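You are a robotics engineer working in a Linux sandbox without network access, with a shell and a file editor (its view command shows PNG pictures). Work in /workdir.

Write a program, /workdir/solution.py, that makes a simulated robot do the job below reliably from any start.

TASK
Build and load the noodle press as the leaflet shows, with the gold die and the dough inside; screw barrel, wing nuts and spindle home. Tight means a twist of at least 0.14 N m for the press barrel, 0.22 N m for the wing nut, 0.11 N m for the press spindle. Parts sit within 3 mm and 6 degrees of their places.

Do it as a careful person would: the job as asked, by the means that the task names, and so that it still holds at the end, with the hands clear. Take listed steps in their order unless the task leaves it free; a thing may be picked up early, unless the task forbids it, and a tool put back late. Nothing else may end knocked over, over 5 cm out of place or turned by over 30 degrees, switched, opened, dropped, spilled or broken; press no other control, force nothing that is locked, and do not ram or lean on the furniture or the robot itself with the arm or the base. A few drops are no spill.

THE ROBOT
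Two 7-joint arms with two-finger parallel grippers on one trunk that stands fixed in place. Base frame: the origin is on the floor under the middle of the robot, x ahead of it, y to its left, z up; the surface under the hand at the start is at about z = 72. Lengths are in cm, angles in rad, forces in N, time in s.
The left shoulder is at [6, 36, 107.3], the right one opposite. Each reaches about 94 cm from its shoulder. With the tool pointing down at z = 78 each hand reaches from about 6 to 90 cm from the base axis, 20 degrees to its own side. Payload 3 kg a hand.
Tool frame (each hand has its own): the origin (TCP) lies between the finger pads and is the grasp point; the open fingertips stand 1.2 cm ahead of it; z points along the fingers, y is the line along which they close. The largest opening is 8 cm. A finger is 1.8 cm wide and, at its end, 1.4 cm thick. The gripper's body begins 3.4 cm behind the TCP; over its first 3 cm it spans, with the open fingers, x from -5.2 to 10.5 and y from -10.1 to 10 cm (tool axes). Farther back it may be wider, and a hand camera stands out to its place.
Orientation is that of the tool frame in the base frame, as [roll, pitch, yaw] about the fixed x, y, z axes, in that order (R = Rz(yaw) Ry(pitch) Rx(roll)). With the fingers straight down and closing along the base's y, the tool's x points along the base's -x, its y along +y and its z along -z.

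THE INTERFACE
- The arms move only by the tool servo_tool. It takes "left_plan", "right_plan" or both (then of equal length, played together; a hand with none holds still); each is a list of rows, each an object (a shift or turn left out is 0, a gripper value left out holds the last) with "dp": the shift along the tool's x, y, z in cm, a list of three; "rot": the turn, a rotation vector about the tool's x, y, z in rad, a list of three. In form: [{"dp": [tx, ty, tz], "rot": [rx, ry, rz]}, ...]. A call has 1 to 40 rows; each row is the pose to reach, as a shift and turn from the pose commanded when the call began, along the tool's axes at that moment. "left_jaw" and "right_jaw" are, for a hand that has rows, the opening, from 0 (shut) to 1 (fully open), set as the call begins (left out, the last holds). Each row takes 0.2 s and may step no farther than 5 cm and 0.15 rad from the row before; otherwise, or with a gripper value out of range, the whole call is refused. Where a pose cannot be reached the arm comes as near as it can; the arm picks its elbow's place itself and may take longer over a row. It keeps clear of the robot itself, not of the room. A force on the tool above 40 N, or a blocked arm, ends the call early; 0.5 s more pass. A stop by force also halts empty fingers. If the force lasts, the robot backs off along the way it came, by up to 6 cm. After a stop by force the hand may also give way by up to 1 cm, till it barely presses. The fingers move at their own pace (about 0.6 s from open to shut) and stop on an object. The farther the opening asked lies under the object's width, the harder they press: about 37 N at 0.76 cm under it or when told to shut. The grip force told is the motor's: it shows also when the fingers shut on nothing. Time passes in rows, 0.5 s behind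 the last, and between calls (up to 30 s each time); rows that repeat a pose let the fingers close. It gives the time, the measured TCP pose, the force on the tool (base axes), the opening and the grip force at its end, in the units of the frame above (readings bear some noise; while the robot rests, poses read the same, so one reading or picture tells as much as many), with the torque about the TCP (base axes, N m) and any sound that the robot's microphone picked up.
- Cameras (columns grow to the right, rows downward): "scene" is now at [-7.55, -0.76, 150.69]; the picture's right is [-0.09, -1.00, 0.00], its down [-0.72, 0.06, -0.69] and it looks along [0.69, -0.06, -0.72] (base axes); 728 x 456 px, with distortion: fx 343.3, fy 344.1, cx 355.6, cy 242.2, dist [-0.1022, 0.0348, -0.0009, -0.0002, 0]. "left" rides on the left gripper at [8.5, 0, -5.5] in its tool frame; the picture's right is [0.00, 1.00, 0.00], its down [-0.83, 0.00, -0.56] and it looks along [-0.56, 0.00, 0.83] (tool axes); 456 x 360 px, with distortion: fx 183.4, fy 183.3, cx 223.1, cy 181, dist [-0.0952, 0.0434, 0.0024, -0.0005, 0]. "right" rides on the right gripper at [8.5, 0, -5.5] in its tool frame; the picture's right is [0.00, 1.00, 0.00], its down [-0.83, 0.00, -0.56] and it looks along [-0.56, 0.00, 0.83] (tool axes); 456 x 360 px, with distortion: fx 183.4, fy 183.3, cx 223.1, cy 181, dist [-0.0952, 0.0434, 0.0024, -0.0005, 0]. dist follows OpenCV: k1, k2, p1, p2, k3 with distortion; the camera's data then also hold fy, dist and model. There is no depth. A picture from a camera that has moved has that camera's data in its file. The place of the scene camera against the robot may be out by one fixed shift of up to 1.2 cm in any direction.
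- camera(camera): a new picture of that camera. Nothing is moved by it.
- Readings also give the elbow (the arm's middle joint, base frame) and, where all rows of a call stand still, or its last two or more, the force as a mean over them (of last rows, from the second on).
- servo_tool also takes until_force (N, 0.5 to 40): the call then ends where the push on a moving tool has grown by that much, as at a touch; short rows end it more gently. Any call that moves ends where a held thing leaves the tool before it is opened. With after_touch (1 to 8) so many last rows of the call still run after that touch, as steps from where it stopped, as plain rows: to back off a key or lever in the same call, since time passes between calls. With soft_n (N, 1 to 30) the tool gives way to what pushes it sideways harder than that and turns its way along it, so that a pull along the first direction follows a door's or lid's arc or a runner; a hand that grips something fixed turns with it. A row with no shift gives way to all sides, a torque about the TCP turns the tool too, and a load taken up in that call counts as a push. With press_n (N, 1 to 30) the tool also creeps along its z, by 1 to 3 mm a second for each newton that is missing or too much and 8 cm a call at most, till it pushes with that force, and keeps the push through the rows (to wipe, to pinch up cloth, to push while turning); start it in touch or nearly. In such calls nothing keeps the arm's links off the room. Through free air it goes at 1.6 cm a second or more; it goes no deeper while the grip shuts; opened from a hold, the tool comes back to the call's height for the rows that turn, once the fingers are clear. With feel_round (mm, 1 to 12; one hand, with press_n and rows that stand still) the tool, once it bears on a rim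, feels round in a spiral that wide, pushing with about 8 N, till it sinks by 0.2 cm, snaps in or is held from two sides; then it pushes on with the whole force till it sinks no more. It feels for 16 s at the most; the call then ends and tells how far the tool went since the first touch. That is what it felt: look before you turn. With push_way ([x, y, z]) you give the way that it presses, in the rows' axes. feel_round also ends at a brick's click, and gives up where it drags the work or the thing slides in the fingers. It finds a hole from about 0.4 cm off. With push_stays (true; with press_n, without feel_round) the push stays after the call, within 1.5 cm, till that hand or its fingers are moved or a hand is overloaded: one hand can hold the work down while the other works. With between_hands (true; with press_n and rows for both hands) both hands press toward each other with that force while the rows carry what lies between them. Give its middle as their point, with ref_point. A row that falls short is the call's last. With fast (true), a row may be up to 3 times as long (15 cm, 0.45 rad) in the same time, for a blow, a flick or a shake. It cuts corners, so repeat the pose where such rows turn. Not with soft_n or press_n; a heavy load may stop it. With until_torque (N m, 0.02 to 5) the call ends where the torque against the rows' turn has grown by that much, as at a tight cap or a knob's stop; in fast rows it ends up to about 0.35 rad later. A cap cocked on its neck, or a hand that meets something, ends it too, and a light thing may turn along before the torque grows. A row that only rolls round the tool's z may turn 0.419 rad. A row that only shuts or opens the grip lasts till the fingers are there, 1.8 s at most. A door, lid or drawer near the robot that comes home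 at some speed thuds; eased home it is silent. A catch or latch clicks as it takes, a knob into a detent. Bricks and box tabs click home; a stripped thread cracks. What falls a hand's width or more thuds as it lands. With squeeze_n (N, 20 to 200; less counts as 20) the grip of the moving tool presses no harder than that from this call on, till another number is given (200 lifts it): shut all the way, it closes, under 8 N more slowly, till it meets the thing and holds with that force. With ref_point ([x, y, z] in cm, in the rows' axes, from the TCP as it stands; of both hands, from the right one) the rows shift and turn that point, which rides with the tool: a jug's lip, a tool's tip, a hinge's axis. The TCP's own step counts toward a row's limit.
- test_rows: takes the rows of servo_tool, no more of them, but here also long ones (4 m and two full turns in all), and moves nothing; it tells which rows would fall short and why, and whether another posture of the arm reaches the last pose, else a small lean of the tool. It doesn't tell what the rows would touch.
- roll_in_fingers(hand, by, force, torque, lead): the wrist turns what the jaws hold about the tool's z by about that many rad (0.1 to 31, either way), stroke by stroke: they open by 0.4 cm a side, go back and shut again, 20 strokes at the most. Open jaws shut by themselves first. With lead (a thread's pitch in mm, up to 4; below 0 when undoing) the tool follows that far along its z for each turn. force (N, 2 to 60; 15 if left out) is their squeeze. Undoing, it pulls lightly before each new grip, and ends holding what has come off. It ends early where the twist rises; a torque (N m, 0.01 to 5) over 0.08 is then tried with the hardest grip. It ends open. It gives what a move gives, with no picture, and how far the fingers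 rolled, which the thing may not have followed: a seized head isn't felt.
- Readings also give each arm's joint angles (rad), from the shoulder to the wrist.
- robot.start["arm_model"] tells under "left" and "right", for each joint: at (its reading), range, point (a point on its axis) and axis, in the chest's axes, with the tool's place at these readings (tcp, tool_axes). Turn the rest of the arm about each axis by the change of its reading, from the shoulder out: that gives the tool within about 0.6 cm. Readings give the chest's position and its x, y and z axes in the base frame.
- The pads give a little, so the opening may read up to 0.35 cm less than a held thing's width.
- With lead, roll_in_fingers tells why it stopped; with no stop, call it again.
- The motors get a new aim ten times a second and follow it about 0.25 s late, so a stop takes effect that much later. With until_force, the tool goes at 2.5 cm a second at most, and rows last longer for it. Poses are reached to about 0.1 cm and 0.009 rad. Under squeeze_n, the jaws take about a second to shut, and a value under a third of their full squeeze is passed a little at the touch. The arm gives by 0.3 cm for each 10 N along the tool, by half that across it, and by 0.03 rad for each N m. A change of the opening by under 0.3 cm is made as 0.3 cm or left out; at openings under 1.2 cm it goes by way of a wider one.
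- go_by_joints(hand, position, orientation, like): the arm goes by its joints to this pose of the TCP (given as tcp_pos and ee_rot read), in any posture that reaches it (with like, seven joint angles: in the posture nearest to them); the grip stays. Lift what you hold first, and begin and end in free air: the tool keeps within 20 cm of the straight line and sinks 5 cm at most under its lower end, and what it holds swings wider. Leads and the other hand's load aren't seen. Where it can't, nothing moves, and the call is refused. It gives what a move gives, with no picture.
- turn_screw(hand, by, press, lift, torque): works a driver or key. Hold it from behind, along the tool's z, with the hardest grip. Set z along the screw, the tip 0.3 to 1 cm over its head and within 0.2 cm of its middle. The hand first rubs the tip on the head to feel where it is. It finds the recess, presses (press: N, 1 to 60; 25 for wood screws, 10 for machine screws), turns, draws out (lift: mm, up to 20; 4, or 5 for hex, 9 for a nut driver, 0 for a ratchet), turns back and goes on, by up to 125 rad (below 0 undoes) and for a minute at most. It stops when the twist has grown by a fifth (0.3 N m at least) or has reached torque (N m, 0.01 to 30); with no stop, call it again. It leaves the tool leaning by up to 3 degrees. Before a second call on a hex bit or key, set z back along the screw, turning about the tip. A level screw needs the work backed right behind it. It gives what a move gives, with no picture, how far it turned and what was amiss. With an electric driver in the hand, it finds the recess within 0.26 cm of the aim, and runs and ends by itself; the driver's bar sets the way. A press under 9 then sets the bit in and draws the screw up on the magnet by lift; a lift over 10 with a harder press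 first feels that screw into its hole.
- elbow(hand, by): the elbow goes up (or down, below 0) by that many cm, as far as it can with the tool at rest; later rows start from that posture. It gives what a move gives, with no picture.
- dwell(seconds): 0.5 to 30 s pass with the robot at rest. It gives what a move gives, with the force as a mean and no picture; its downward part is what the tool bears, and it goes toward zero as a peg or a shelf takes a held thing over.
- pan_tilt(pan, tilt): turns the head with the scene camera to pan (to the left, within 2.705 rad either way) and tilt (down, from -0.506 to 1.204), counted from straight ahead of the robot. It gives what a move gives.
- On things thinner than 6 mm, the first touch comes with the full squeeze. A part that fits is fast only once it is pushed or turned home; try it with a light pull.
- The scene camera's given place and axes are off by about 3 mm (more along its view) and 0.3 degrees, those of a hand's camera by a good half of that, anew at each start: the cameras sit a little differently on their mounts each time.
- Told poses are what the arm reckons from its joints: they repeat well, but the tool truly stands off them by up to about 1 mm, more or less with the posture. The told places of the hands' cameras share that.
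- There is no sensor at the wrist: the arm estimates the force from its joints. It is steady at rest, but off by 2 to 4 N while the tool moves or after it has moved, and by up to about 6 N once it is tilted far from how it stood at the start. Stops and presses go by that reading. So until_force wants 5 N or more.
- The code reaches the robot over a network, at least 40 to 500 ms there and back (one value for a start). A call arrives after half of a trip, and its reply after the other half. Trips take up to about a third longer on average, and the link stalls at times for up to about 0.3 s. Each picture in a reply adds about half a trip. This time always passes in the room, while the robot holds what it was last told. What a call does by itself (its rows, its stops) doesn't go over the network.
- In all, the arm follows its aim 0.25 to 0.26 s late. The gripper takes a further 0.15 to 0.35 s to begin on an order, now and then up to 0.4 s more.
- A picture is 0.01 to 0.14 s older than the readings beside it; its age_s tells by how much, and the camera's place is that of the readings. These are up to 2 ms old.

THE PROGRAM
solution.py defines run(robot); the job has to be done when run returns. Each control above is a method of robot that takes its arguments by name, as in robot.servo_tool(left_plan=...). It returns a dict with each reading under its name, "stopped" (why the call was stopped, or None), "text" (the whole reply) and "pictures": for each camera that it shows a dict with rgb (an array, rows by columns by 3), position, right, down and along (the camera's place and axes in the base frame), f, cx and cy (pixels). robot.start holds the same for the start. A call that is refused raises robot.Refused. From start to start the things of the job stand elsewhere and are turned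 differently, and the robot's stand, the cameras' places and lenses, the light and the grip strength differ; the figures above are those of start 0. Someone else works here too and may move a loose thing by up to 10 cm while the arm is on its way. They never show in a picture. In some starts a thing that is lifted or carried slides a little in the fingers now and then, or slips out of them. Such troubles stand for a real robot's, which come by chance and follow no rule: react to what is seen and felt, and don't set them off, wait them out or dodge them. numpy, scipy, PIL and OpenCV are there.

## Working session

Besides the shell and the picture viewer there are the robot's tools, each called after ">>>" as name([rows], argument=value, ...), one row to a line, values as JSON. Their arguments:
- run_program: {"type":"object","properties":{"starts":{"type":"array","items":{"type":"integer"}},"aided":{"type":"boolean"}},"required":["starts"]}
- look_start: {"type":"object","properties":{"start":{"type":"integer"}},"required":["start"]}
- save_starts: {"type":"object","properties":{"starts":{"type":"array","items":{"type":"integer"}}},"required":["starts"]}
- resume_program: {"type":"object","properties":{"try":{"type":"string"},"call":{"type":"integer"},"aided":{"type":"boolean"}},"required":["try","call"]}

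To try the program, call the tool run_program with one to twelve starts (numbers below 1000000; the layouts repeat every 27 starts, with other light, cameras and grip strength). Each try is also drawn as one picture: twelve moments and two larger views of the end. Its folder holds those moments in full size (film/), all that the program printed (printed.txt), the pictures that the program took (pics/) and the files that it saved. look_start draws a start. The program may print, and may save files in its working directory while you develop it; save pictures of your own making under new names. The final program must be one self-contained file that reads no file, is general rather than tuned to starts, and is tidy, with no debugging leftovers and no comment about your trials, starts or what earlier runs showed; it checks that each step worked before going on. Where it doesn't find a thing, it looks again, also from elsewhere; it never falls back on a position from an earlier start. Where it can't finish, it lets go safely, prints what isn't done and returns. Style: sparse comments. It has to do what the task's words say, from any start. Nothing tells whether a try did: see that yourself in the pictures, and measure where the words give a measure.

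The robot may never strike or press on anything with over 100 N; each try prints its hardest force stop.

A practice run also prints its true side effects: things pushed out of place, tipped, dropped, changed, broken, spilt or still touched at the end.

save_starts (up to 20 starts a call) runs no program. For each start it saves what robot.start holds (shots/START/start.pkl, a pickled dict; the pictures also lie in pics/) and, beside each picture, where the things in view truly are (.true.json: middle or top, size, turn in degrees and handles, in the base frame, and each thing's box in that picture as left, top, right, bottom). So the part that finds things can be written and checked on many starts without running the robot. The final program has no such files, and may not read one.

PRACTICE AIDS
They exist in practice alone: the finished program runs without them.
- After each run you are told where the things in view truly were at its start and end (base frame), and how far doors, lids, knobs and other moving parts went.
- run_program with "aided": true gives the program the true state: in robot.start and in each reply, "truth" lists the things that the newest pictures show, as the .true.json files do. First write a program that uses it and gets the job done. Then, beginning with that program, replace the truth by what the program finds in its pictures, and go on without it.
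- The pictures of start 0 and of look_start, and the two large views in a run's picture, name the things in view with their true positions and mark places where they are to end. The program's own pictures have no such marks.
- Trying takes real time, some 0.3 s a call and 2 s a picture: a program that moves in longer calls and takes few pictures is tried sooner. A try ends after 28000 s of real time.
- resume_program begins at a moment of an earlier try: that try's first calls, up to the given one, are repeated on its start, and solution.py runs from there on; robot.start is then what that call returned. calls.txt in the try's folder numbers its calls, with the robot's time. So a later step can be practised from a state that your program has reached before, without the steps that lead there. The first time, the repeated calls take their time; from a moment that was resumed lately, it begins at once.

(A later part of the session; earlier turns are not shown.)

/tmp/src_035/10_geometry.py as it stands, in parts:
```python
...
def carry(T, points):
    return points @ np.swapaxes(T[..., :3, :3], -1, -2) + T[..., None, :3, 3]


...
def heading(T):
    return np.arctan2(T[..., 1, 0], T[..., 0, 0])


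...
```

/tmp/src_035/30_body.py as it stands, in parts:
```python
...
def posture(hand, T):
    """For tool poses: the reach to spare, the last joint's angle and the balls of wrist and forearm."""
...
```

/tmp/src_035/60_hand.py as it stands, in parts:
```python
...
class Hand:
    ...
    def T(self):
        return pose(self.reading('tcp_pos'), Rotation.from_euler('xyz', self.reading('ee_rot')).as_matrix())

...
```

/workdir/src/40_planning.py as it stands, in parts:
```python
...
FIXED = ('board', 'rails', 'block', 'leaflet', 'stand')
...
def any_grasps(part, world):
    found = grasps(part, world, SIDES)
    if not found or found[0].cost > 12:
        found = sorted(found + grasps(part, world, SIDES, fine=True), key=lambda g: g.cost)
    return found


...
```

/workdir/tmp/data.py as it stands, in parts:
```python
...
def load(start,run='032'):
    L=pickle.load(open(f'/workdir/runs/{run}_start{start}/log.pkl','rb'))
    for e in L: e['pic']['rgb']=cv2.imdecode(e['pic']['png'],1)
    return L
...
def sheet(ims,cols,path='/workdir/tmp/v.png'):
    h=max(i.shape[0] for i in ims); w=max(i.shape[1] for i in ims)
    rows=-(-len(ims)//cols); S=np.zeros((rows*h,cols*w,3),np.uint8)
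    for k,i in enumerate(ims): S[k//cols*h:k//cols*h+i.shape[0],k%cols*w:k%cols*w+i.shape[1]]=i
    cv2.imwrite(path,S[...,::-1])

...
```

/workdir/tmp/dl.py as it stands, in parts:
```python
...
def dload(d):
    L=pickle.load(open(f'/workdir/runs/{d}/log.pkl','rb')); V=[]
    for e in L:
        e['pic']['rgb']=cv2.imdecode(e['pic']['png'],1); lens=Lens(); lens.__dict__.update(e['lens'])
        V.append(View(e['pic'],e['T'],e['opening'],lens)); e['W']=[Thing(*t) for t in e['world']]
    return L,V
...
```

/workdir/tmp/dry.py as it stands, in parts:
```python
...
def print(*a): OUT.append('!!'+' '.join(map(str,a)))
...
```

```bash
cd /workdir && grep -n "" runs/036_start17/log.txt | cut -c1-190 | grep -v "again\|survey\| look \| stand stand\|stroke\|more screw\| both \| wide \|closely" | awk -F: '$1>365' | head -90; grep -h "passed its limit" -B1 -A1 runs/036_*/log.txt | cut -c1-130 | head -60
```

```text
366:1434 #726 v246 grip nut 3.72 37.10 [ 0.03 -0.   -0.01]
367:1438 #729 v247 held nut 0.72 [ 76.76 -15.    93.91] t1 ERR [ 0.16 -0.1   0.21] t0 y-72 33.81 [ 0.03 -0.02 -0.05] 0.81
369:1444 #733 v247 lower nut 1.06 [ 76.8  -15.    91.51] t0 [-0.1, -0.8, 0.1]
370:1448 #734 v247 sweep nut 3.69 -1.56
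381:   > stop: stopped in row 11 (right hand): the torque grew by the amount asked; the commanded pose is now the measured one
385:1538 #767 v248 seated nut 0.58 [ 76.65 -14.94  90.53] t0 ERR [-0.05  0.06  0.13] t0 y171 [0.03 0.11 0.08]
386:== nut at call 767
424:1670 #837 v282 move nut 4.19 [ 63.21 -25.13  73.33] t111 right hold((0, 0, -0.25), 1.56, '') [ 62.7  -25.33  73.97]
425:   > stop: stopped in row 1 (right hand): the force on the tool passed its limit at 40 N (the readings are from after the stop); the commanded pose is now the measured one
426:1680 #841 v282 grip nut 1.68 37.00 [0.06 0.05 0.01]
427:!! nut: the nut slipped in the fingers
428:1684 #845 v283 lost nut 0.45 [ 62.9  -25.09  73.42] t90 ERR [-0.6   0.01  0.12] t123 y-118 [np.float64(0.45324823554468757)]
430:== nut at call 849
479:!! nut: the nut could not be taken the right way
480:== nut at call 922
528:!! nut: the nut could not be taken the right way
532:== nut at call 1012
582:!! nut: the nut could not be taken the right way
583:== nut at call 1086
593:2167 #1098 v407 move nut 4.26 [ 63.36 -25.17  73.32] t108 right hold((0, 0, -0.25), 1.56, '') [ 62.7  -25.31  73.99]
594:2178 #1102 v407 grip nut 1.62 36.50 [-0.01 -0.01 -0.09]
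598:2193 #1111 v409 move nut 16.26 [ 63.15 -25.24  73.42] t90 right hold((0, 0, 0.75), 3.7, 'tip up') [ 62.54 -25.87  74.76]
599:2203 #1115 v409 grip nut 3.58 37.60 [ 0.02  0.   -0.08]
603:2218 #1124 v411 move nut 0.00 [ 62.6  -25.72  73.65] t0 right hold((0, 0, 0), 3.8, 'seat') False
604:2225 #1127 v411 grip nut 3.72 37.40 [ 0.06 -0.02  0.01]
605:2232 #1131 v412 held nut 0.75 [77.79 -1.12 94.08] t1 ERR [-0.01 -0.02  0.08] t0 y130 36.89 [-0.04  0.05 -0.06] 0.92
607:2238 #1135 v412 lower nut 0.79 [77.92 -1.12 91.24] t0 [1.4, -0.9, 0.7]
608:2242 #1136 v412 sweep nut 3.90 -1.40
619:   > stop: stopped in row 10 (right hand): the torque grew by the amount asked; the commanded pose is now the measured one
621:   > stop: stopped in row 1 (right hand): the held thing left the tool; the commanded pose is now the measured one
624:2331 #1169 v413 seated nut 0.47 [77.74 -1.04 90.54] t0 ERR [-0.16 -0.04  0.14] t0 y16 [0.01 0.02 0.09]
625:== spindle at call 1169
629:2337 #1173 v415 move spindle 8.95 [ 85.91 -29.4   74.53] t90 right hold((0, 0, 2.35), 1.6, '') [ 71.43 -30.4   76.79]
630:   > stop: stopped in row 2 (right hand): the arm was blocked (forearm on something outside); the commanded pose is now the measured one
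631:!! spindle: the fingers did not get down beside the spindle
632:== spindle at call 1178
636:2352 #1182 v417 move spindle 9.08 [ 85.88 -29.37  74.61] t88 right hold((0, 0, 2.35), 1.6, '') [ 71.45 -30.4   76.78]
637:   > stop: stopped in row 2 (right hand): the arm was blocked (forearm on something outside); the commanded pose is now the measured one
638:!! spindle: the fingers did not get down beside the spindle
639:== spindle at call 1187
643:2367 #1191 v419 move spindle 8.92 [ 85.82 -29.4   74.69] t90 right hold((0, 0, 2.35), 1.6, '') [ 72.71 -31.86  76.81]
644:   > stop: stopped in row 2 (right hand): the arm was blocked (forearm on something outside); the commanded pose is now the measured one
645:!! spindle: the fingers did not get down beside the spindle
648:== spindle at call 1213
652:2412 #1218 v429 move spindle 8.95 [ 85.83 -29.39  74.61] t90 right hold((0, 0, 2.35), 1.6, '') [ 71.45 -30.4   76.79]
653:   > stop: stopped in row 3 (right hand): the arm was blocked (forearm on something outside); the commanded pose is now the measured one
654:!! spindle: the fingers did not get down beside the spindle
655:== spindle at call 1223
659:2426 #1227 v431 move spindle 8.95 [ 85.8  -29.38  74.69] t90 right hold((0, 0, 2.35), 1.6, '') [ 71.45 -30.4   76.79]
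660:   > stop: stopped in row 2 (right hand): the arm was blocked (forearm on something outside); the commanded pose is now the measured one
661:!! spindle: the fingers did not get down beside the spindle
664:== spindle at call 1249
668:2467 #1254 v441 move spindle 8.95 [ 85.91 -29.34  74.59] t88 right hold((0, 0, 2.35), 1.6, '') [ 71.47 -30.39  76.79]
669:   > stop: stopped in row 2 (right hand): the arm was blocked (forearm on something outside); the commanded pose is now the measured one
670:!! spindle: the fingers did not get down beside the spindle
671:== spindle at call 1259
675:2482 #1263 v443 move spindle 8.92 [ 85.81 -29.41  74.69] t90 right hold((0, 0, 2.35), 1.6, '') [ 72.71 -31.86  76.81]
676:   > stop: stopped in row 2 (right hand): the arm was blocked (forearm on something outside); the commanded pose is now the measured one
677:!! spindle: the fingers did not get down beside the spindle
678:!! Not done: spindle
 457 #218 v45 move nut 4.28 [ 69.44 -23.01  73.42] t90 right hold((0, 0, -0.25), 1.56, '') [ 68.03 -23.8   73.92]
   > stop: stopped in row 12 (right hand): the force on the tool passed its limit at 40 N (the readings are from after the stop); 
 475 #222 v45 grip nut 1.52 36.90 [-0.04 -0.05  0.13]
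--
1040 #534 v188 move nut 1.52 [ 61.87 -21.08  73.32] t117 right hold((0, 0, -0.25), 1.56, '') [ 61.79 -21.22  73.96]
   > stop: stopped in row 12 (right hand): the force on the tool passed its limit at 40 N (the readings are from after the stop); 
1055 #538 v188 grip nut 1.43 36.80 [0.03 0.02 0.02]
--
1375 #697 v242 move nut 5.06 [ 76.89 -32.55  73.42] t90 right hold((0, 0, -0.25), 1.56, '') [ 73.38 -32.92  73.92]
   > stop: stopped in row 12 (right hand): the force on the tool passed its limit at 40 N (the readings are from after the stop); 
1388 #701 v242 grip nut 1.51 37.00 [0.06 0.04 0.01]
--
1670 #837 v282 move nut 4.19 [ 63.21 -25.13  73.33] t111 right hold((0, 0, -0.25), 1.56, '') [ 62.7  -25.33  73.97]
   > stop: stopped in row 1 (right hand): the force on the tool passed its limit at 40 N (the readings are from after the stop); t
1680 #841 v282 grip nut 1.68 37.00 [0.06 0.05 0.01]
--
 542 #217 v50 move yoke 30.90 [90.68 13.39 72.65] t0 y-82.3 left hold((-5, 0, 0), 3.0, '') [64.25 18.53 74.76]
   > stop: stopped in row 2 (left hand): the force on the tool passed its limit at 40 N (the readings are from after the stop); th
 555 #221 v50 grip yoke 0.00 15.60 [0.31 0.3  0.57]
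--
 637 #255 v62 move yoke 31.63 [89.43 12.43 72.62] t0 y-90.1 left hold((-5, 0, 0), 3.0, '') [62.95 17.25 74.79]
   > stop: stopped in row 1 (left hand): the force on the tool passed its limit at 40 N (the readings are from after the stop); th
 651 #259 v62 grip yoke 0.00 21.10 [0.16 0.14 0.52]
--
 764 #303 v76 move yoke 34.36 [89.74 11.29 72.61] t0 y-91.5 left hold((-5, 0, 0), 3.0, '') [62.95 17.25 74.8 ]
   > stop: stopped in row 1 (left hand): the force on the tool passed its limit at 40 N (the readings are from after the stop); th
 778 #307 v76 grip yoke 0.00 19.00 [0.23 0.15 0.53]
```

View /workdir/runs/036_start17/film.png

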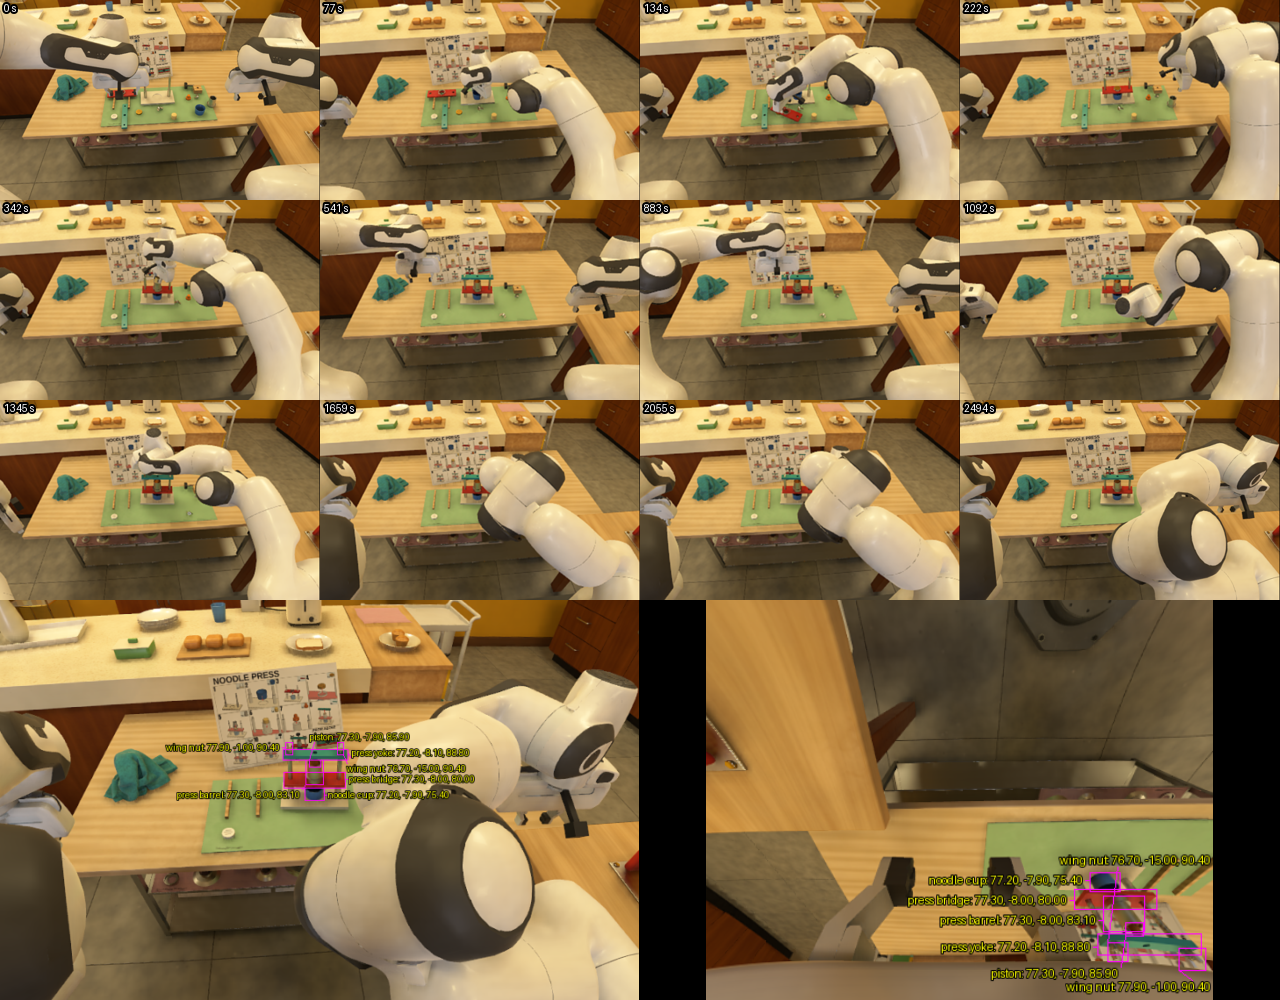

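```bash
cd /workdir && ls runs/036_start17 | head; head -c 1500 runs/036_start17/calls.txt; echo; sed -n '308,314p' runs/036_start4/calls.txt | cut -c1-600; echo; sed -n '218,223p' runs/036_start16/calls.txt | cut -c1-600; python3 - <<'E'
import pickle,numpy as np
s=pickle.load(open('/workdir/shots/0/start.pkl','rb'))
for h in ('left','right'):
    m=s['arm_model'][h]
    print(h,m)
E
```

```text
calls.txt
film
film.png
log.pkl
log.txt
pics
printed.txt
solution.py
states.pkl
1 1.2 s servo_tool
2 3.1 s servo_tool
3 3.3 s camera
4 4.8 s servo_tool
5 5.0 s camera
6 6.7 s servo_tool
7 6.8 s camera
8 8.2 s servo_tool
9 8.4 s camera
10 11.9 s servo_tool
11 14.6 s servo_tool
12 14.7 s camera
13 16.1 s servo_tool
14 16.4 s camera
15 18.4 s servo_tool
16 18.5 s camera
17 20.7 s servo_tool
18 20.9 s camera
19 54.0 s servo_tool
20 54.2 s camera
21 57.2 s servo_tool
22 57.4 s camera
23 60.0 s servo_tool
24 63.1 s servo_tool
25 65.3 s servo_tool
26 66.6 s servo_tool
27 71.7 s servo_tool
28 71.8 s camera
29 73.3 s servo_tool
30 74.2 s servo_tool
31 75.1 s servo_tool
32 77.0 s servo_tool
33 78.9 s servo_tool
34 80.2 s servo_tool
35 80.4 s camera
36 86.0 s servo_tool
37 89.3 s servo_tool
38 89.5 s camera
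39 91.9 s servo_tool
40 92.1 s camera
41 96.1 s servo_tool
42 99.0 s servo_tool
43 101.0 s servo_tool
44 102.5 s servo_tool
45 105.9 s servo_tool
46 109.8 s servo_tool
47 111.6 s servo_tool
48 113.0 s servo_tool
49 114.5 s servo_tool
50 115.6 s servo_tool
51 120.0 s servo_tool
52 123.8 s servo_tool
53 124.0 s camera
54 127.0 s servo_tool
55 127.2 s camera
56 134.0 s servo_tool
57 137.1 s servo_tool
58 138.8 s servo_tool
59 140.1 s servo_tool
60 142.8 s servo_tool
61 145.4 s servo_tool
62 146.9 s servo_tool
63 147.9 s servo_tool
64 149.5 s servo_tool
65 149.7 s camera
66 152.6 s servo_tool
67 152.8 s camera
68 156.7 s servo_tool
69 160.0 s servo_tool
70 161.5 s servo_tool
71 162.8 s servo_tool
72 166.3 s servo_tool
73 166.5 s camera
74 168.0 s servo_tool
75 168.9
308 586.8 s camera
309 588.6 s servo_tool
310 591.6 s servo_tool
311 593.7 s servo_tool
312 594.9 s servo_tool
313 596.1 s servo_tool
314 596.1 s camera

218 457.5 s camera
219 465.0 s servo_tool
220 468.3 s servo_tool
221 469.2 s servo_tool
222 475.2 s servo_tool
223 476.6 s servo_tool
left {'at': [0.24103, 0.01676, 0.08465, 2.12668, -0.00157, 0.99728, 0.32673], 'range': [[-2.86234, 2.86234], [-1.72788, 1.72788], [-2.86234, 2.86234], [0.10472, 3.03687], [-2.86234, 2.86234], [-0.57596, 3.12414], [-3.64774, 2.07694]], 'point': [[6.0, 36.0, 0.0], [6.0, 36.0, 0.0], [6.51, 35.87, 31.6], [14.33, 33.23, 31.46], [49.13, 21.46, 17.59], [49.13, 21.46, 17.59], [57.48, 18.63, 6.9]], 'axis': [[0.0, 0.0, -1.0], [0.2387, 0.9711, 0.0], [-0.0162, 0.004, -0.9999], [0.32, 0.9474, -0.0014], [-0.7961, 0.2697, 0.5417], [0.3208, 0.9471, 0.0], [-0.0009, 0.0003, 1.0]], 'slides': [False, False, False, False, False, False, False], 'tcp': [57.49, 18.63, -3.1], 'tool_axes': [[-1.0, -0.0002, -0.0009], [-0.0002, 1.0, -0.0003], [0.0009, -0.0003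, -1.0]]}
right {'at': [0.09704, -0.11484, 0.09966, 2.27818, 0.01169, 0.97407, 0.19268], 'range': [[-2.86234, 2.86234], [-1.72788, 1.72788], [-2.86234, 2.86234], [0.10472, 3.03687], [-2.86234, 2.86234], [-0.57596, 3.12414], [-3.64774, 2.07694]], 'point': [[6.0, -36.0, 0.0], [6.0, -36.0, 0.0], [2.4, -36.35, 31.39], [10.43, -34.74, 32.33], [46.22, -27.81, 17.71], [46.22, -27.81, 17.71], [54.91, -26.16, 7.05]], 'axis': [[0.0, 0.0, 1.0], [-0.0969, 0.9953, 0.0], [-0.1141, -0.0111, 0.9934], [-0.1947, 0.9808, -0.0114], [0.8146, 0.1552, -0.5588], [-0.1883, 0.9821, -0.0017], [0.0039, -0.001, -1.0]], 'slides': [False, False, False, False, False, False, False], 'tcp': [54.95, -26.17, -2.95], 'tool_axes': [[-1.0, 0.0033, -0.0039], [0.0033, 1.0, -0.0009], [0.0039, -0.001, -1.0]]}
```

```bash
cd /workdir && grep -H "grip dough" runs/*/log.txt | cut -c1-120 | awk '{print $1,$3,$4,$7,$8}' | head -60; cat tmp/dl.py; grep -il "dough" runs/*/printed.txt | head -30
```

```text
runs/035_start11/log.txt: #176 v36 2.65 1.40
runs/035_start14/log.txt: #137 v27 2.78 1.00
runs/035_start6/log.txt: #114 v25 2.96 0.10
runs/035_start6/log.txt: #128 v30 2.61 2.10
runs/035_start9/log.txt: #141 v27 2.81 1.00
runs/036_start10/log.txt: #161 v39 2.68 1.40
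runs/036_start11/log.txt: #166 v32 2.65 1.70
runs/036_start16/log.txt: #150 v27 2.62 2.20
runs/036_start17/log.txt: #153 v29 2.66 2.50
runs/036_start2/log.txt: #180 v43 2.81 1.00
runs/036_start2/log.txt: #194 v46 2.69 1.60
runs/036_start33/log.txt: #191 v40 2.66 1.70
runs/036_start4/log.txt: #312 v61 2.18 12.00
runs/036_start4/log.txt: #326 v66 2.82 0.00
runs/036_start4/log.txt: #340 v71 2.75 0.00
runs/036_start4/log.txt: #372 v84 2.79 0.00
runs/036_start4/log.txt: #386 v89 2.79 0.00
runs/036_start4/log.txt: #418 v102 2.82 0.10
runs/036_start4/log.txt: #432 v107 2.79 0.10
runs/036_start8/log.txt: #172 v38 2.81 1.50
exec(open('/workdir/tmp/data.py').read())
np.set_printoptions(precision=2,suppress=True,linewidth=200)
def dload(d):
    L=pickle.load(open(f'/workdir/runs/{d}/log.pkl','rb')); V=[]
    for e in L:
        e['pic']['rgb']=cv2.imdecode(e['pic']['png'],1); lens=Lens(); lens.__dict__.update(e['lens'])
        V.append(View(e['pic'],e['T'],e['opening'],lens)); e['W']=[Thing(*t) for t in e['world']]
    return L,V
def show(d,idx,cols=3,scale=1.0):
    L,V=dload(d); sheet([cv2.resize(V[i].picture['rgb'][::-1,::-1],None,fx=scale,fy=scale,interpolation=cv2.INTER_CUBIC) for i in idx],cols)
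runs/017_start43/printed.txt
runs/018_start43/printed.txt
runs/033_start14/printed.txt
runs/033_start17/printed.txt
runs/033_start6/printed.txt
runs/034_start1/printed.txt
runs/034_start14/printed.txt
runs/034_start16/printed.txt
runs/034_start17/printed.txt
runs/034_start18/printed.txt
runs/034_start22/printed.txt
runs/034_start6/printed.txt
runs/034_start9/printed.txt
runs/035_start6/printed.txt
runs/036_start4/printed.txt
```

```bash
cd /workdir && cat runs/017_start43/printed.txt | cut -c1-200 | head -30; cat runs/018_start43/printed.txt | cut -c1-200 | head -50; grep -h "grip dough" runs/03[34]*/printed.txt | cut -c1-100; cat tmp/data.py | head -60
```

```text
r jaw [77.54, -7.84, 85.53] F [-1.2, -0.4, -1.0] T [0.08, -0.16, -0.27] o 6.04 0.1 t 326.7
  truth d0 noodle dough roll [67.9, -16.2, 74.2] 104.0 0
r fine 2 e=[ 0.05  0.01 -0.02] [67.95, -16.19, 78.18] F [-0.6, -1.2, -0.7] T [0.13, -0.15, -0.13] o 5.04 0.2 t 335.1
r fine 3 e=[-0.13 -0.04  0.03] [67.77, -16.24, 75.53] F [0.7, -1.4, -0.4] T [0.09, 0.17, -0.07] o 5.04 0.0 t 339.1
r jaw [67.84, -16.21, 75.56] F [-0.1, -1.1, -0.7] T [0.0, 0.13, -0.15] o 4.04 0.1 t 340.9
r jaw [67.84, -16.21, 75.56] F [-0.2, -1.1, -0.7] T [-0.01, 0.13, -0.15] o 3.14 0.0 t 342.9
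r jaw [67.84, -16.21, 75.56] F [-0.2, -1.1, -0.7] T [0.02, 0.13, -0.15] o 4.04 0.1 t 344.8
r jaw [67.84, -16.21, 75.56] F [-0.3, -1.1, -0.8] T [0.01, 0.1, -0.15] o 2.94 0.1 t 346.8
r jaw [67.84, -16.21, 75.56] F [-0.2, -1.1, -0.7] T [0.02, 0.11, -0.14] o 4.04 0.0 t 348.6
r jaw [67.84, -16.21, 75.56] F [-0.2, -1.2, -0.7] T [0.02, 0.11, -0.14] o 2.92 0.0 t 350.6
r jaw [67.84, -16.21, 75.56] F [-0.2, -1.1, -0.7] T [0.01, 0.1, -0.13] o 4.02 0.1 t 352.2
r jaw [67.84, -16.21, 75.56] F [-0.1, -1.1, -0.6] T [0.02, 0.11, -0.15] o 2.64 1.8 t 354.8
r jaw [67.84, -16.21, 75.56] F [-0.2, -1.1, -0.7] T [0.02, 0.09, -0.14] o 4.04 0.1 t 356.6
r jaw [67.84, -16.21, 75.57] F [0.0, -0.9, -0.6] T [0.0, 0.13, -0.14] o 2.74 0.1 t 359.0
  truth d1 noodle dough roll [67.9, -16.3, 74.2] 102.0 0
r  [67.84, -16.26, 96.99] F [-0.3, -0.5, -1.2] T [-0.09, 0.0, -0.16] o 2.68 0.1 t 362.5
   > heard: thud
  truth d2 noodle dough roll [67.9, -16.3, 74.2] 102.0 0
  truth d3 noodle dough roll [67.9, -16.3, 74.2] 102.0 0
r fine 3 e=[-7.06 -5.87 -9.41] [80.27, -5.39, 94.58] F [1.2, -0.6, -1.5] T [0.23, 0.2, -0.08] o 2.68 0.0 t 371.8
   > right hand out of reach, approached as far as the arm can: row 1 (row 1: the arm is stretched; short by 3.5 cm and 0.0 rad)
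  truth d4 noodle dough roll [67.9, -16.3, 74.2] 102.0 0
  truth d4 press barrel [77.6, -7.9, 83.1] -178.0 0
r go e=[ 0.    0.05 -0.02] [0.    0.002 0.   ] [80.27, -5.34, 92.66] F [0.4, -1.1, -0.5] T [0.11, 0.05, -0.01] o 2.68 0.2 t 374.6
  truth d5 noodle dough roll [67.9, -16.3, 74.2] 102.0 0
  truth d5 press barrel [77.6, -7.9, 83.1] -178.0 0
r jaw [80.28, -5.33, 92.67] F [0.5, -1.2, -0.4] T [0.12, 0.05, 0.0] o 4.18 0.1 t 376.6
  truth d6 noodle dough roll [67.9, -16.3, 74.2] 102.0 0
  truth d6 press barrel [77.6, -7.9, 83.1] -178.0 0
  truth p0 piston [74.8, -32.7, 74.1] -163.0 0
r jaw [77.54, -7.82, 85.52] F [-1.2, -0.4, -1.1] T [0.09, -0.16, -0.29] o 6.04 0.0 t 326.7
  truth d0 noodle dough roll [67.9, -16.2, 74.2] 104.0 0
r fine 3 e=[ 0.04  0.02 -0.06] [67.94, -16.18, 78.14] F [-2.2, -1.2, -0.2] T [0.18, -0.21, -0.13] o 5.04 0.2 t 336.7
r fine 3 e=[-0.02  0.03  0.02] [67.88, -16.17, 75.52] F [0.1, 0.0, -0.6] T [0.13, 0.11, -0.05] o 5.04 0.1 t 339.9
r jaw [67.88, -16.17, 75.52] F [0.1, 0.0, -0.6] T [0.14, 0.12, -0.06] o 4.04 0.2 t 341.8
r jaw [67.88, -16.17, 75.51] F [0.2, -0.1, -0.5] T [0.15, 0.13, -0.06] o 2.56 0.6 t 343.4
   > stopped in row 5 (right hand): the held thing left the tool; the commanded pose is now the measured one
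r jaw [67.89, -16.18, 75.51] F [0.1, -0.1, -0.6] T [0.15, 0.11, -0.06] o 4.0 0.0 t 344.8
r jaw [67.88, -16.17, 75.51] F [0.1, -0.1, -0.5] T [0.17, 0.13, -0.09] o 2.58 1.6 t 347.4
r jaw [67.88, -16.17, 75.51] F [0.1, 0.0, -0.7] T [0.14, 0.12, -0.06] o 3.98 0.0 t 349.0
r jaw [67.89, -16.18, 75.52] F [0.2, -0.1, -0.4] T [0.13, 0.11, -0.09] o 2.5 2.8 t 351.8
r jaw [67.89, -16.18, 75.52] F [0.1, 0.0, -0.6] T [0.13, 0.11, -0.09] o 4.0 0.0 t 353.6
r jaw [67.88, -16.18, 75.53] F [0.1, 0.0, -0.7] T [0.13, 0.11, -0.07] o 1.52 18.4 t 357.3
  truth d1 noodle dough roll [67.9, -16.3, 74.2] 102.0 1
r  [67.86, -16.16, 96.86] F [-0.7, -1.6, -1.4] T [0.28, -0.18, -0.25] o 1.48 17.6 t 360.3
  truth d2 noodle dough roll [67.9, -16.2, 95.5] 102.0 1
  truth d3 noodle dough roll [77.6, -8.0, 88.6] -168.0 1
r fine 3 e=[-0.03 -0.02  0.03] [77.54, -7.85, 89.58] F [0.4, -1.1, -1.3] T [0.17, 0.09, -0.23] o 1.48 17.7 t 367.9
  truth d4 noodle dough roll [77.6, -8.0, 88.2] -168.0 1
  truth d4 press barrel [77.6, -7.9, 83.1] -178.0 0
r go e=[ 0.   -0.04 -0.08] [-0.002 -0.002 -0.011] [77.61, -7.86, 87.26] F [-0.9, -1.4, 0.4] T [0.28, -0.06, -0.05] o 1.48 17.1 t 371.0
  truth d5 noodle dough roll [77.7, -8.0, 85.9] -168.0 1
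  truth d5 press barrel [77.6, -7.9, 83.1] -178.0 0
r jaw [77.6, -7.86, 87.26] F [-0.9, -1.4, 0.7] T [0.27, -0.07, -0.06] o 4.18 0.1 t 373.0
  truth d6 noodle dough roll [77.7, -8.0, 82.8] -168.0 0
  truth d6 press barrel [77.6, -7.9, 83.1] -178.0 0
  truth p0 piston [74.8, -32.7, 74.1] -163.0 0
r fine 1 e=[-0.03 -0.03 -0.01] [74.77, -32.73, 78.09] F [-0.6, -0.6, -1.4] T [0.12, 0.0, -0.24] o 4.98 0.1 t 380.8
r fine 2 e=[-0.02  0.02 -0.02] [74.78, -32.68, 75.68] F [-0.7, 0.6, -1.1] T [0.04, 0.01, 0.01] o 4.98 0.1 t 383.4
r jaw [74.78, -32.7, 75.7] F [-0.6, 0.5, -0.9] T [0.05, 0.01, 0.02] o 1.68 17.8 t 385.8
  truth p1 piston [74.8, -32.8, 74.1] -163.0 0
r  [74.78, -32.69, 96.91] F [-1.5, -1.8, -1.6] T [0.31, -0.29, -0.28] o 1.68 17.6 t 388.8
  truth p2 piston [77.6, -8.0, 88.3] -73.0 0
r fine 0 e=[-0.05  0.   -0.05] [77.55, -7.79, 89.64] F [0.7, -2.2, -1.0] T [0.26, 0.0, -0.29] o 1.68 17.3 t 393.9
r go e=[-0.04 -0.01  0.09] [-0.002 -0.002 -0.013] [77.56, -7.8, 87.28] F [-1.0, -1.5, 1.5] T [-0.06, -0.08, -0.01] o 1.68 17.0 t 397.1
  truth p3 noodle dough roll [77.7, -8.0, 82.6] -168.0 0
  truth p3 piston [77.6, -7.9, 85.6] -74.0 0
  truth p3 press barrel [77.6, -7.9, 83.1] -178.0 0
r jaw [77.54, -7.76, 87.13] F [0.2, -0.5, 0.4] T [-0.12, -0.09, -0.09] o 4.18 0.0 t 399.0
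  truth p4 noodle dough roll [77.7, -8.0, 82.8] -168.0 0
  truth p4 piston [77.6, -7.9, 85.9] -73.0 0
  truth p4 press barrel [77.6, -7.9, 83.1] -178.0 0
  truth g press yoke [73.0, 13.5, 74.4] -90.0 0
l fine 0 e=[-0.02 -0.01 -0.05] [72.98, 13.49, 77.45] F [-1.3, 0.6, -1.4] T [0.07, -0.14, 0.01] o 4.48 0.1 t 408.1
l jaw [73.02, 13.55, 74.98] F [-0.9, 0.6, -0.9] T [-0.08, -0.3, 0.11] o 2.98 25.6 t 412.3
  truth y0 press yoke [73.0, 13.5, 83.4] -90.0 0
l go e=[-0.01  0.02  0.83] [ 0.002 -0.     0.002] [62.99, -3.98, 73.83] F [-0.5, 0.5, 0.0] T [0.01, 0.04, -0.02] o 2.98 25.1 t 419.5
   > stopped in row 9 (left hand): the force on the tool changed by as much as was asked; the commanded pose now lies on the row's line, as far along as the tool got
l jaw [62.99, -3.98, 73.84] F [-0.1, -0.1, 0.4] T [0.02, 0.01, 0.0] o 4.48 0.0 t 421.3
  truth g press yoke [63.0, -4.0, 73.2] -90.0 0
 381 #195 v33 grip dough 2.44 0.40 [-0.06 -0.03  0.  ]
 443 #222 v43 grip dough 2.49 0.00 [ 0.07 -0.06 -0.03]
exec(open('/workdir/tmp/lib.py').read())
def load(start,run='032'):
    L=pickle.load(open(f'/workdir/runs/{run}_start{start}/log.pkl','rb'))
    for e in L: e['pic']['rgb']=cv2.imdecode(e['pic']['png'],1)
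    return L
def all_truth(L):
    seen=[]
    for e in L:
        for t in e['truth']:
            if (t['name'] in NAMES or 'leaflet' in t['name']) and not any(o['name']==t['name'] and (t['name']!='wing nut' or np.allclose(o['centre'],t['centre'],atol=1)) for o in seen): seen.append(t)
    return seen
def sheet(ims,cols,path='/workdir/tmp/v.png'):
    h=max(i.shape[0] for i in ims); w=max(i.shape[1] for i in ims)
    rows=-(-len(ims)//cols); S=np.zeros((rows*h,cols*w,3),np.uint8)
    for k,i in enumerate(ims): S[k//cols*h:k//cols*h+i.shape[0],k%cols*w:k%cols*w+i.shape[1]]=i
    cv2.imwrite(path,S[...,::-1])

def views_of(L):
    lens={h:Lens() for h in SIDES}
    V=[View(e['pic'],e['T'],e['opening'],lens[e['hand']]) for e in L]
    for h in SIDES: calibrate([v for v in V[:8] if v.lens is lens[h]])
    return V,lens
def crop(v,things,centre=None,half=None,size=300,draw=True,col=(255,0,255),world=None):
    t=things[0]
    c=v.project((t.p if centre is None else centre)[None])[0]
    if half is None: half=np.abs(v.project(carry(t.T,t.shape.corners))-c).max()*1.25+3
    k=size/2/half
    M=np.array([[-k,0,size/2+k*c[0]],[0,-k,size/2+k*c[1]]])
    im=cv2.warpAffine(v.picture['rgb'],M,(size,size),flags=cv2.INTER_CUBIC)
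    if draw:
      for t in things:
        i=v.outline(t); P=carry(t.T,t.shape.points[i])
        if world is not None: P=P[v.sees(P,[w for w in world if w is not t]+v.fingers)]
        uv=v.project(P)@M[:,:2].T+M[:,2]
        for q in uv: cv2.circle(im,(int(q[0]*16),int(q[1]*16)),14,col,-1,cv2.LINE_AA,4)
    return im
```

```bash
cd /workdir && python3 - <<'E'
exec(open('tmp/dl.py').read())
L,V=dload('036_start4')
ims=[]
for i in (61,62,66,67):
    ims.append(cv2.resize(V[i].picture['rgb'][150:330,130:330],None,fx=2.2,fy=2.2,interpolation=cv2.INTER_CUBIC))
L,V=dload('036_start8')
for i in (47,48,50,52):
    ims.append(cv2.resize(V[i].picture['rgb'][60:330,80:380],None,fx=2.2/1.5,fy=2.2/1.5,interpolation=cv2.INTER_CUBIC)[:396,:440])
sheet(ims,4)
E
```

```text
(no output)
```

View /workdir/tmp/v.png

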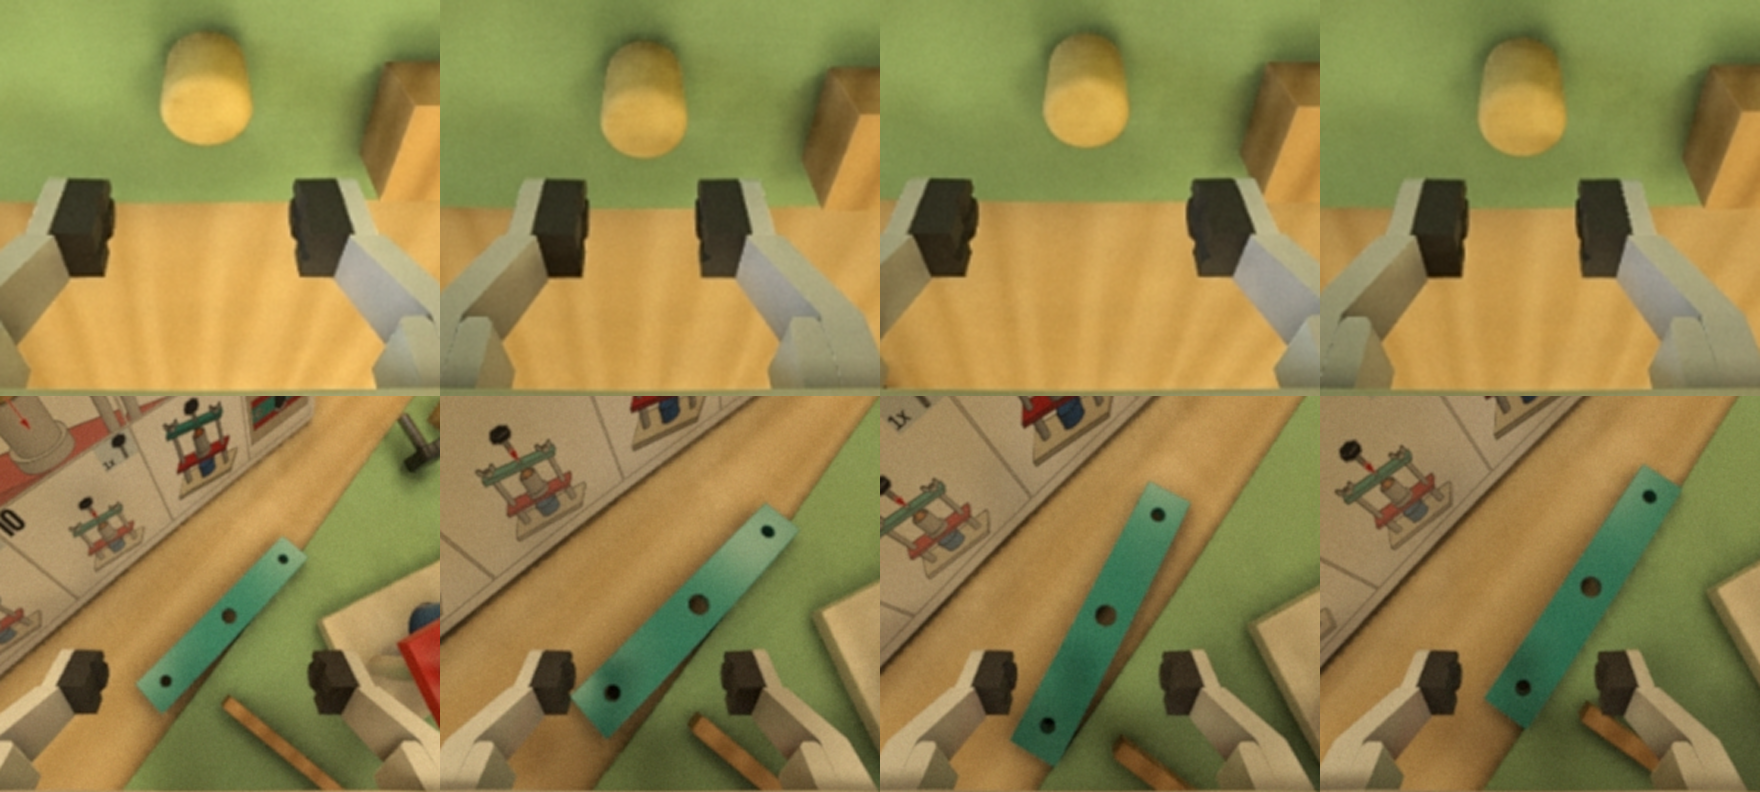

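```bash
cd /workdir && cat tmp/lib.py tmp/truthcell.py; python3 - <<'E'
exec(open('tmp/dl.py').read())
L,V=dload('036_start8')
W=L[8]['W']; y=[t for t in W if t.kind=='yoke'][0]; print(y.T, y.up); print([(t.kind,t.p,round(np.degrees(heading(t.T)),1)) for t in W if t.kind in FIXED])
print(carry(y.T,y.shape.corners))
print([t for t in L[2]['truth'] if 'yoke' in t['name'] or 'leaflet' in t['name']])
W=L[48]['W']; y2=[t for t in W if t.kind=='yoke'][0]
for part in (y,y2):
  world=[t for t in W if t.kind!='yoke']
  for g in any_grasps(part,world)[:6]:
    z=g.T[:3,2]; print(g.hand,'%.1f'%g.cost,g.hold.anchor,'lean %.0f dir %.0f'%(np.degrees(np.arccos(-z[2])),np.degrees(np.arctan2(z[1],z[0]))),'closing %.0f'%np.degrees(np.arctan2(g.T[1,1],g.T[0,1])),g.T[:3,3],'open %.1f'%g.opening,'spare %.1f'%posture(g.hand,g.T)[0])
E
```

```text
import glob,json,sys,pickle
for _f in sorted(glob.glob('/workdir/src/[0-8]*.py')):
    exec(compile(open(_f).read(),_f,'exec'))
NAMES={'press bridge':'bridge','round-hole die':'die','ribbon die':'ribbon die','noodle cup':'cup','noodle dough roll':'dough','piston':'piston','press yoke':'yoke','press barrel':'barrel','wing nut':'nut','press spindle':'spindle','press stand':'stand','noodle press kit board':'board'}
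def truth_of(s):
    out=[]
    for f in glob.glob(f'/workdir/shots/{s}/pics/000_*.true.json'):
        T=json.load(open(f)); T=T['things'] if isinstance(T,dict) else T
        for t in T:
            if t['name'] in NAMES and not any(o['name']==t['name'] and np.allclose(o['centre'],t['centre'],atol=0.3) for o in out): out.append(t)
    return out
def from_truth(L,y0=None):
    st=[t for t in L if t['name']=='noodle press kit board']
    y0=st[0]['centre'][1] if st else -3.0 if y0 is None else y0
    q=spin(-np.pi/2)[:3,:3]
    W=[Thing('board',pose([73,y0,72.6],q)),Thing('rails',pose([78,y0+21.5,72.6],q)),Thing('block',pose([82.5,y0-26,72.6],q))]
    if not any(t['name']=='press stand' for t in L): W.append(Thing('stand',pose([77.5,y0,72.6],q)))
    for t in L:
        if 'leaflet' in t['name']: W.append(Thing('leaflet',pose([*t['centre'][:2],72],turn(Z*np.radians(t['yaw'])))@pose([0,-9.65,0])))
        k=NAMES.get(t['name'])
        if k in (None,'board') or 'yaw' not in t: continue
        c=np.array(t['centre'],float); yaw=np.radians(t['yaw']); tl=np.radians(t['tilt'])
        if k in (None,'board'): continue
        R=turn(Z*yaw)
        if k=='stand': c[2]=72.6
        elif t['tilt']>45:
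            R=R@turn(X*tl)
            if k=='nut' and t['tilt']==90 and t['foot_top_z'][1]-t['foot_top_z'][0]>2.5: R=R@turn(Z*0.35)
        elif t['tilt']>0:
            if k in('yoke','bridge'): R=R@turn(Y*tl) if t['tilt']<10 or k=='bridge' and 0 else R@turn(X*tl)
            else:
                d=np.array([(c[0]-73)/15,(c[1]-y0)/32]); o=np.zeros(3); i=np.abs(d).argmax(); o[i]=np.sign(d[i])
                R=turn(np.cross(Z,o)*tl)@R
        W.append(Thing(k,pose(c,R)))
    return W
def from_truth(L,y0=None):
    st=[t for t in L if t['name']=='noodle press kit board']
    y0=st[0]['centre'][1] if st else -3.0 if y0 is None else y0
    q=spin(-np.pi/2)[:3,:3]
    W=[Thing('board',pose([73,y0,72.6],q)),Thing('rails',pose([78,y0+21.5,72.6],q)),Thing('block',pose([82.5,y0-26,72.6],q))]
    if not any(t['name']=='press stand' for t in L): W.append(Thing('stand',pose([77.5,y0,72.6],q)))
    for t in L:
        if 'leaflet' in t['name']: W.append(Thing('leaflet',pose([*t['centre'][:2],72],turn(Z*np.radians(t['yaw'])))@pose([0,-9.65,0])))
        k=NAMES.get(t['name'])
        if k in (None,'board') or 'yaw' not in t: continue
        c=np.array(t['centre'],float); yaw=np.radians(t['yaw']); tl=np.radians(t['tilt'])
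        if k in (None,'board'): continue
        R=turn(Z*yaw)
        if k=='stand': c[2]=72.6
        elif t['tilt']>45:
            R=R@turn(X*tl)
            if k=='nut' and t['tilt']==90 and t['foot_top_z'][1]-t['foot_top_z'][0]>2.5: R=R@turn(Z*0.35)
        elif t['tilt']>0:
            if k in('yoke','bridge'): R=R@turn(Y*tl) if t['tilt']<10 or k=='bridge' and 0 else R@turn(X*tl)
            else:
                d=np.array([(c[0]-73)/15,(c[1]-y0)/32]); o=np.zeros(3); i=np.abs(d).argmax(); o[i]=np.sign(d[i])
                R=turn(np.cross(Z,o)*tl)@R
        W.append(Thing(k,pose(c,R)))
    return W

def truth_cell(robot):
    cell=Cell(robot); L=list(tl(robot.start))
    for n,h in cell.hands.items():
        calibrate([View(robot.start['pictures'][n],h.T,h.opening,h.lens)])
    W=from_truth(L); DEV['truth']=L
    cell.fixed=[t for t in W if t.kind in FIXED[:4]]; cell.stand=[t for t in W if t.kind=='stand'][0]; cell.home=cell.stand.p.copy()
    cell.loose=[t for t in W if t.kind not in FIXED]
    return cell
[[-0.1   0.99  0.14 89.68]
 [-0.99 -0.1   0.   13.77]
 [ 0.02 -0.14  0.99 72.71]
 [ 0.    0.    0.    1.  ]] [ 0.02 -0.14  0.99]
[('board', array([72.84,  2.09, 72.6 ]), np.float64(-90.1)), ('rails', array([77.87, 23.58, 72.6 ]), np.float64(-90.1)), ('block', array([ 82.3 , -23.92,  72.6 ]), np.float64(-90.1)), ('leaflet', array([98., 10., 72.]), np.float64(-98.0)), ('stand', array([77.43,  1.99, 72.6 ]), np.float64(-90.2))]
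[[90.18  4.9  72.08]
 [91.94 22.34 71.75]
 [89.01 22.65 72.15]
 [87.26  5.2  72.48]
 [90.34  4.9  73.22]
 [92.09 22.35 72.89]
 [89.17 22.65 73.29]
 [87.41  5.2  73.62]]
[{'name': 'press yoke', 'centre': [89.7, 13.7, 72.9], 'size': [17.6, 3.0, 1.2], 'yaw': 84.0, 'tilt': 8, 'foot_top_z': [72.0, 73.9]}, {'name': 'noodle press leaflet', 'centre': [107.9, 9.3, 85.3], 'size': [42.0, 19.3, 26.5], 'yaw': -97.0, 'tilt': 0, 'foot_top_z': [72.0, 98.5]}]
left 28.6 (-5, 0, 0) lean 48 dir -58 closing -141 [90.29 18.75 74.15] open 5.8 spare 0.0
left 29.6 (-2.5, 0, 0) lean 48 dir -58 closing -141 [89.77 16.69 74.15] open 5.8 spare 0.3
left 30.7 (-5, 0, 0) lean 46 dir -59 closing -141 [90.03 19.18 74.17] open 5.8 spare 0.1
left 32.1 (-5, 0, 0) lean 48 dir -58 closing -141 [90.02 19.18 74.15] open 5.8 spare 0.3
left 33.8 (-2.5, 0, 0) lean 50 dir -57 closing -141 [90.04 16.26 74.14] open 5.8 spare 0.1
left 36.3 (-5, 0, 0) lean 50 dir -57 closing -141 [90.29 18.75 74.14] open 5.8 spare 0.2
left 28.6 (-5, 0, 0) lean 48 dir -58 closing -141 [90.29 18.75 74.15] open 5.8 spare 0.0
left 29.6 (-2.5, 0, 0) lean 48 dir -58 closing -141 [89.77 16.69 74.15] open 5.8 spare 0.3
left 30.7 (-5, 0, 0) lean 46 dir -59 closing -141 [90.03 19.18 74.17] open 5.8 spare 0.1
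left 32.1 (-5, 0, 0) lean 48 dir -58 closing -141 [90.02 19.18 74.15] open 5.8 spare 0.3
left 33.8 (-2.5, 0, 0) lean 50 dir -57 closing -141 [90.04 16.26 74.14] open 5.8 spare 0.1
left 36.3 (-5, 0, 0) lean 50 dir -57 closing -141 [90.29 18.75 74.14] open 5.8 spare 0.2
```

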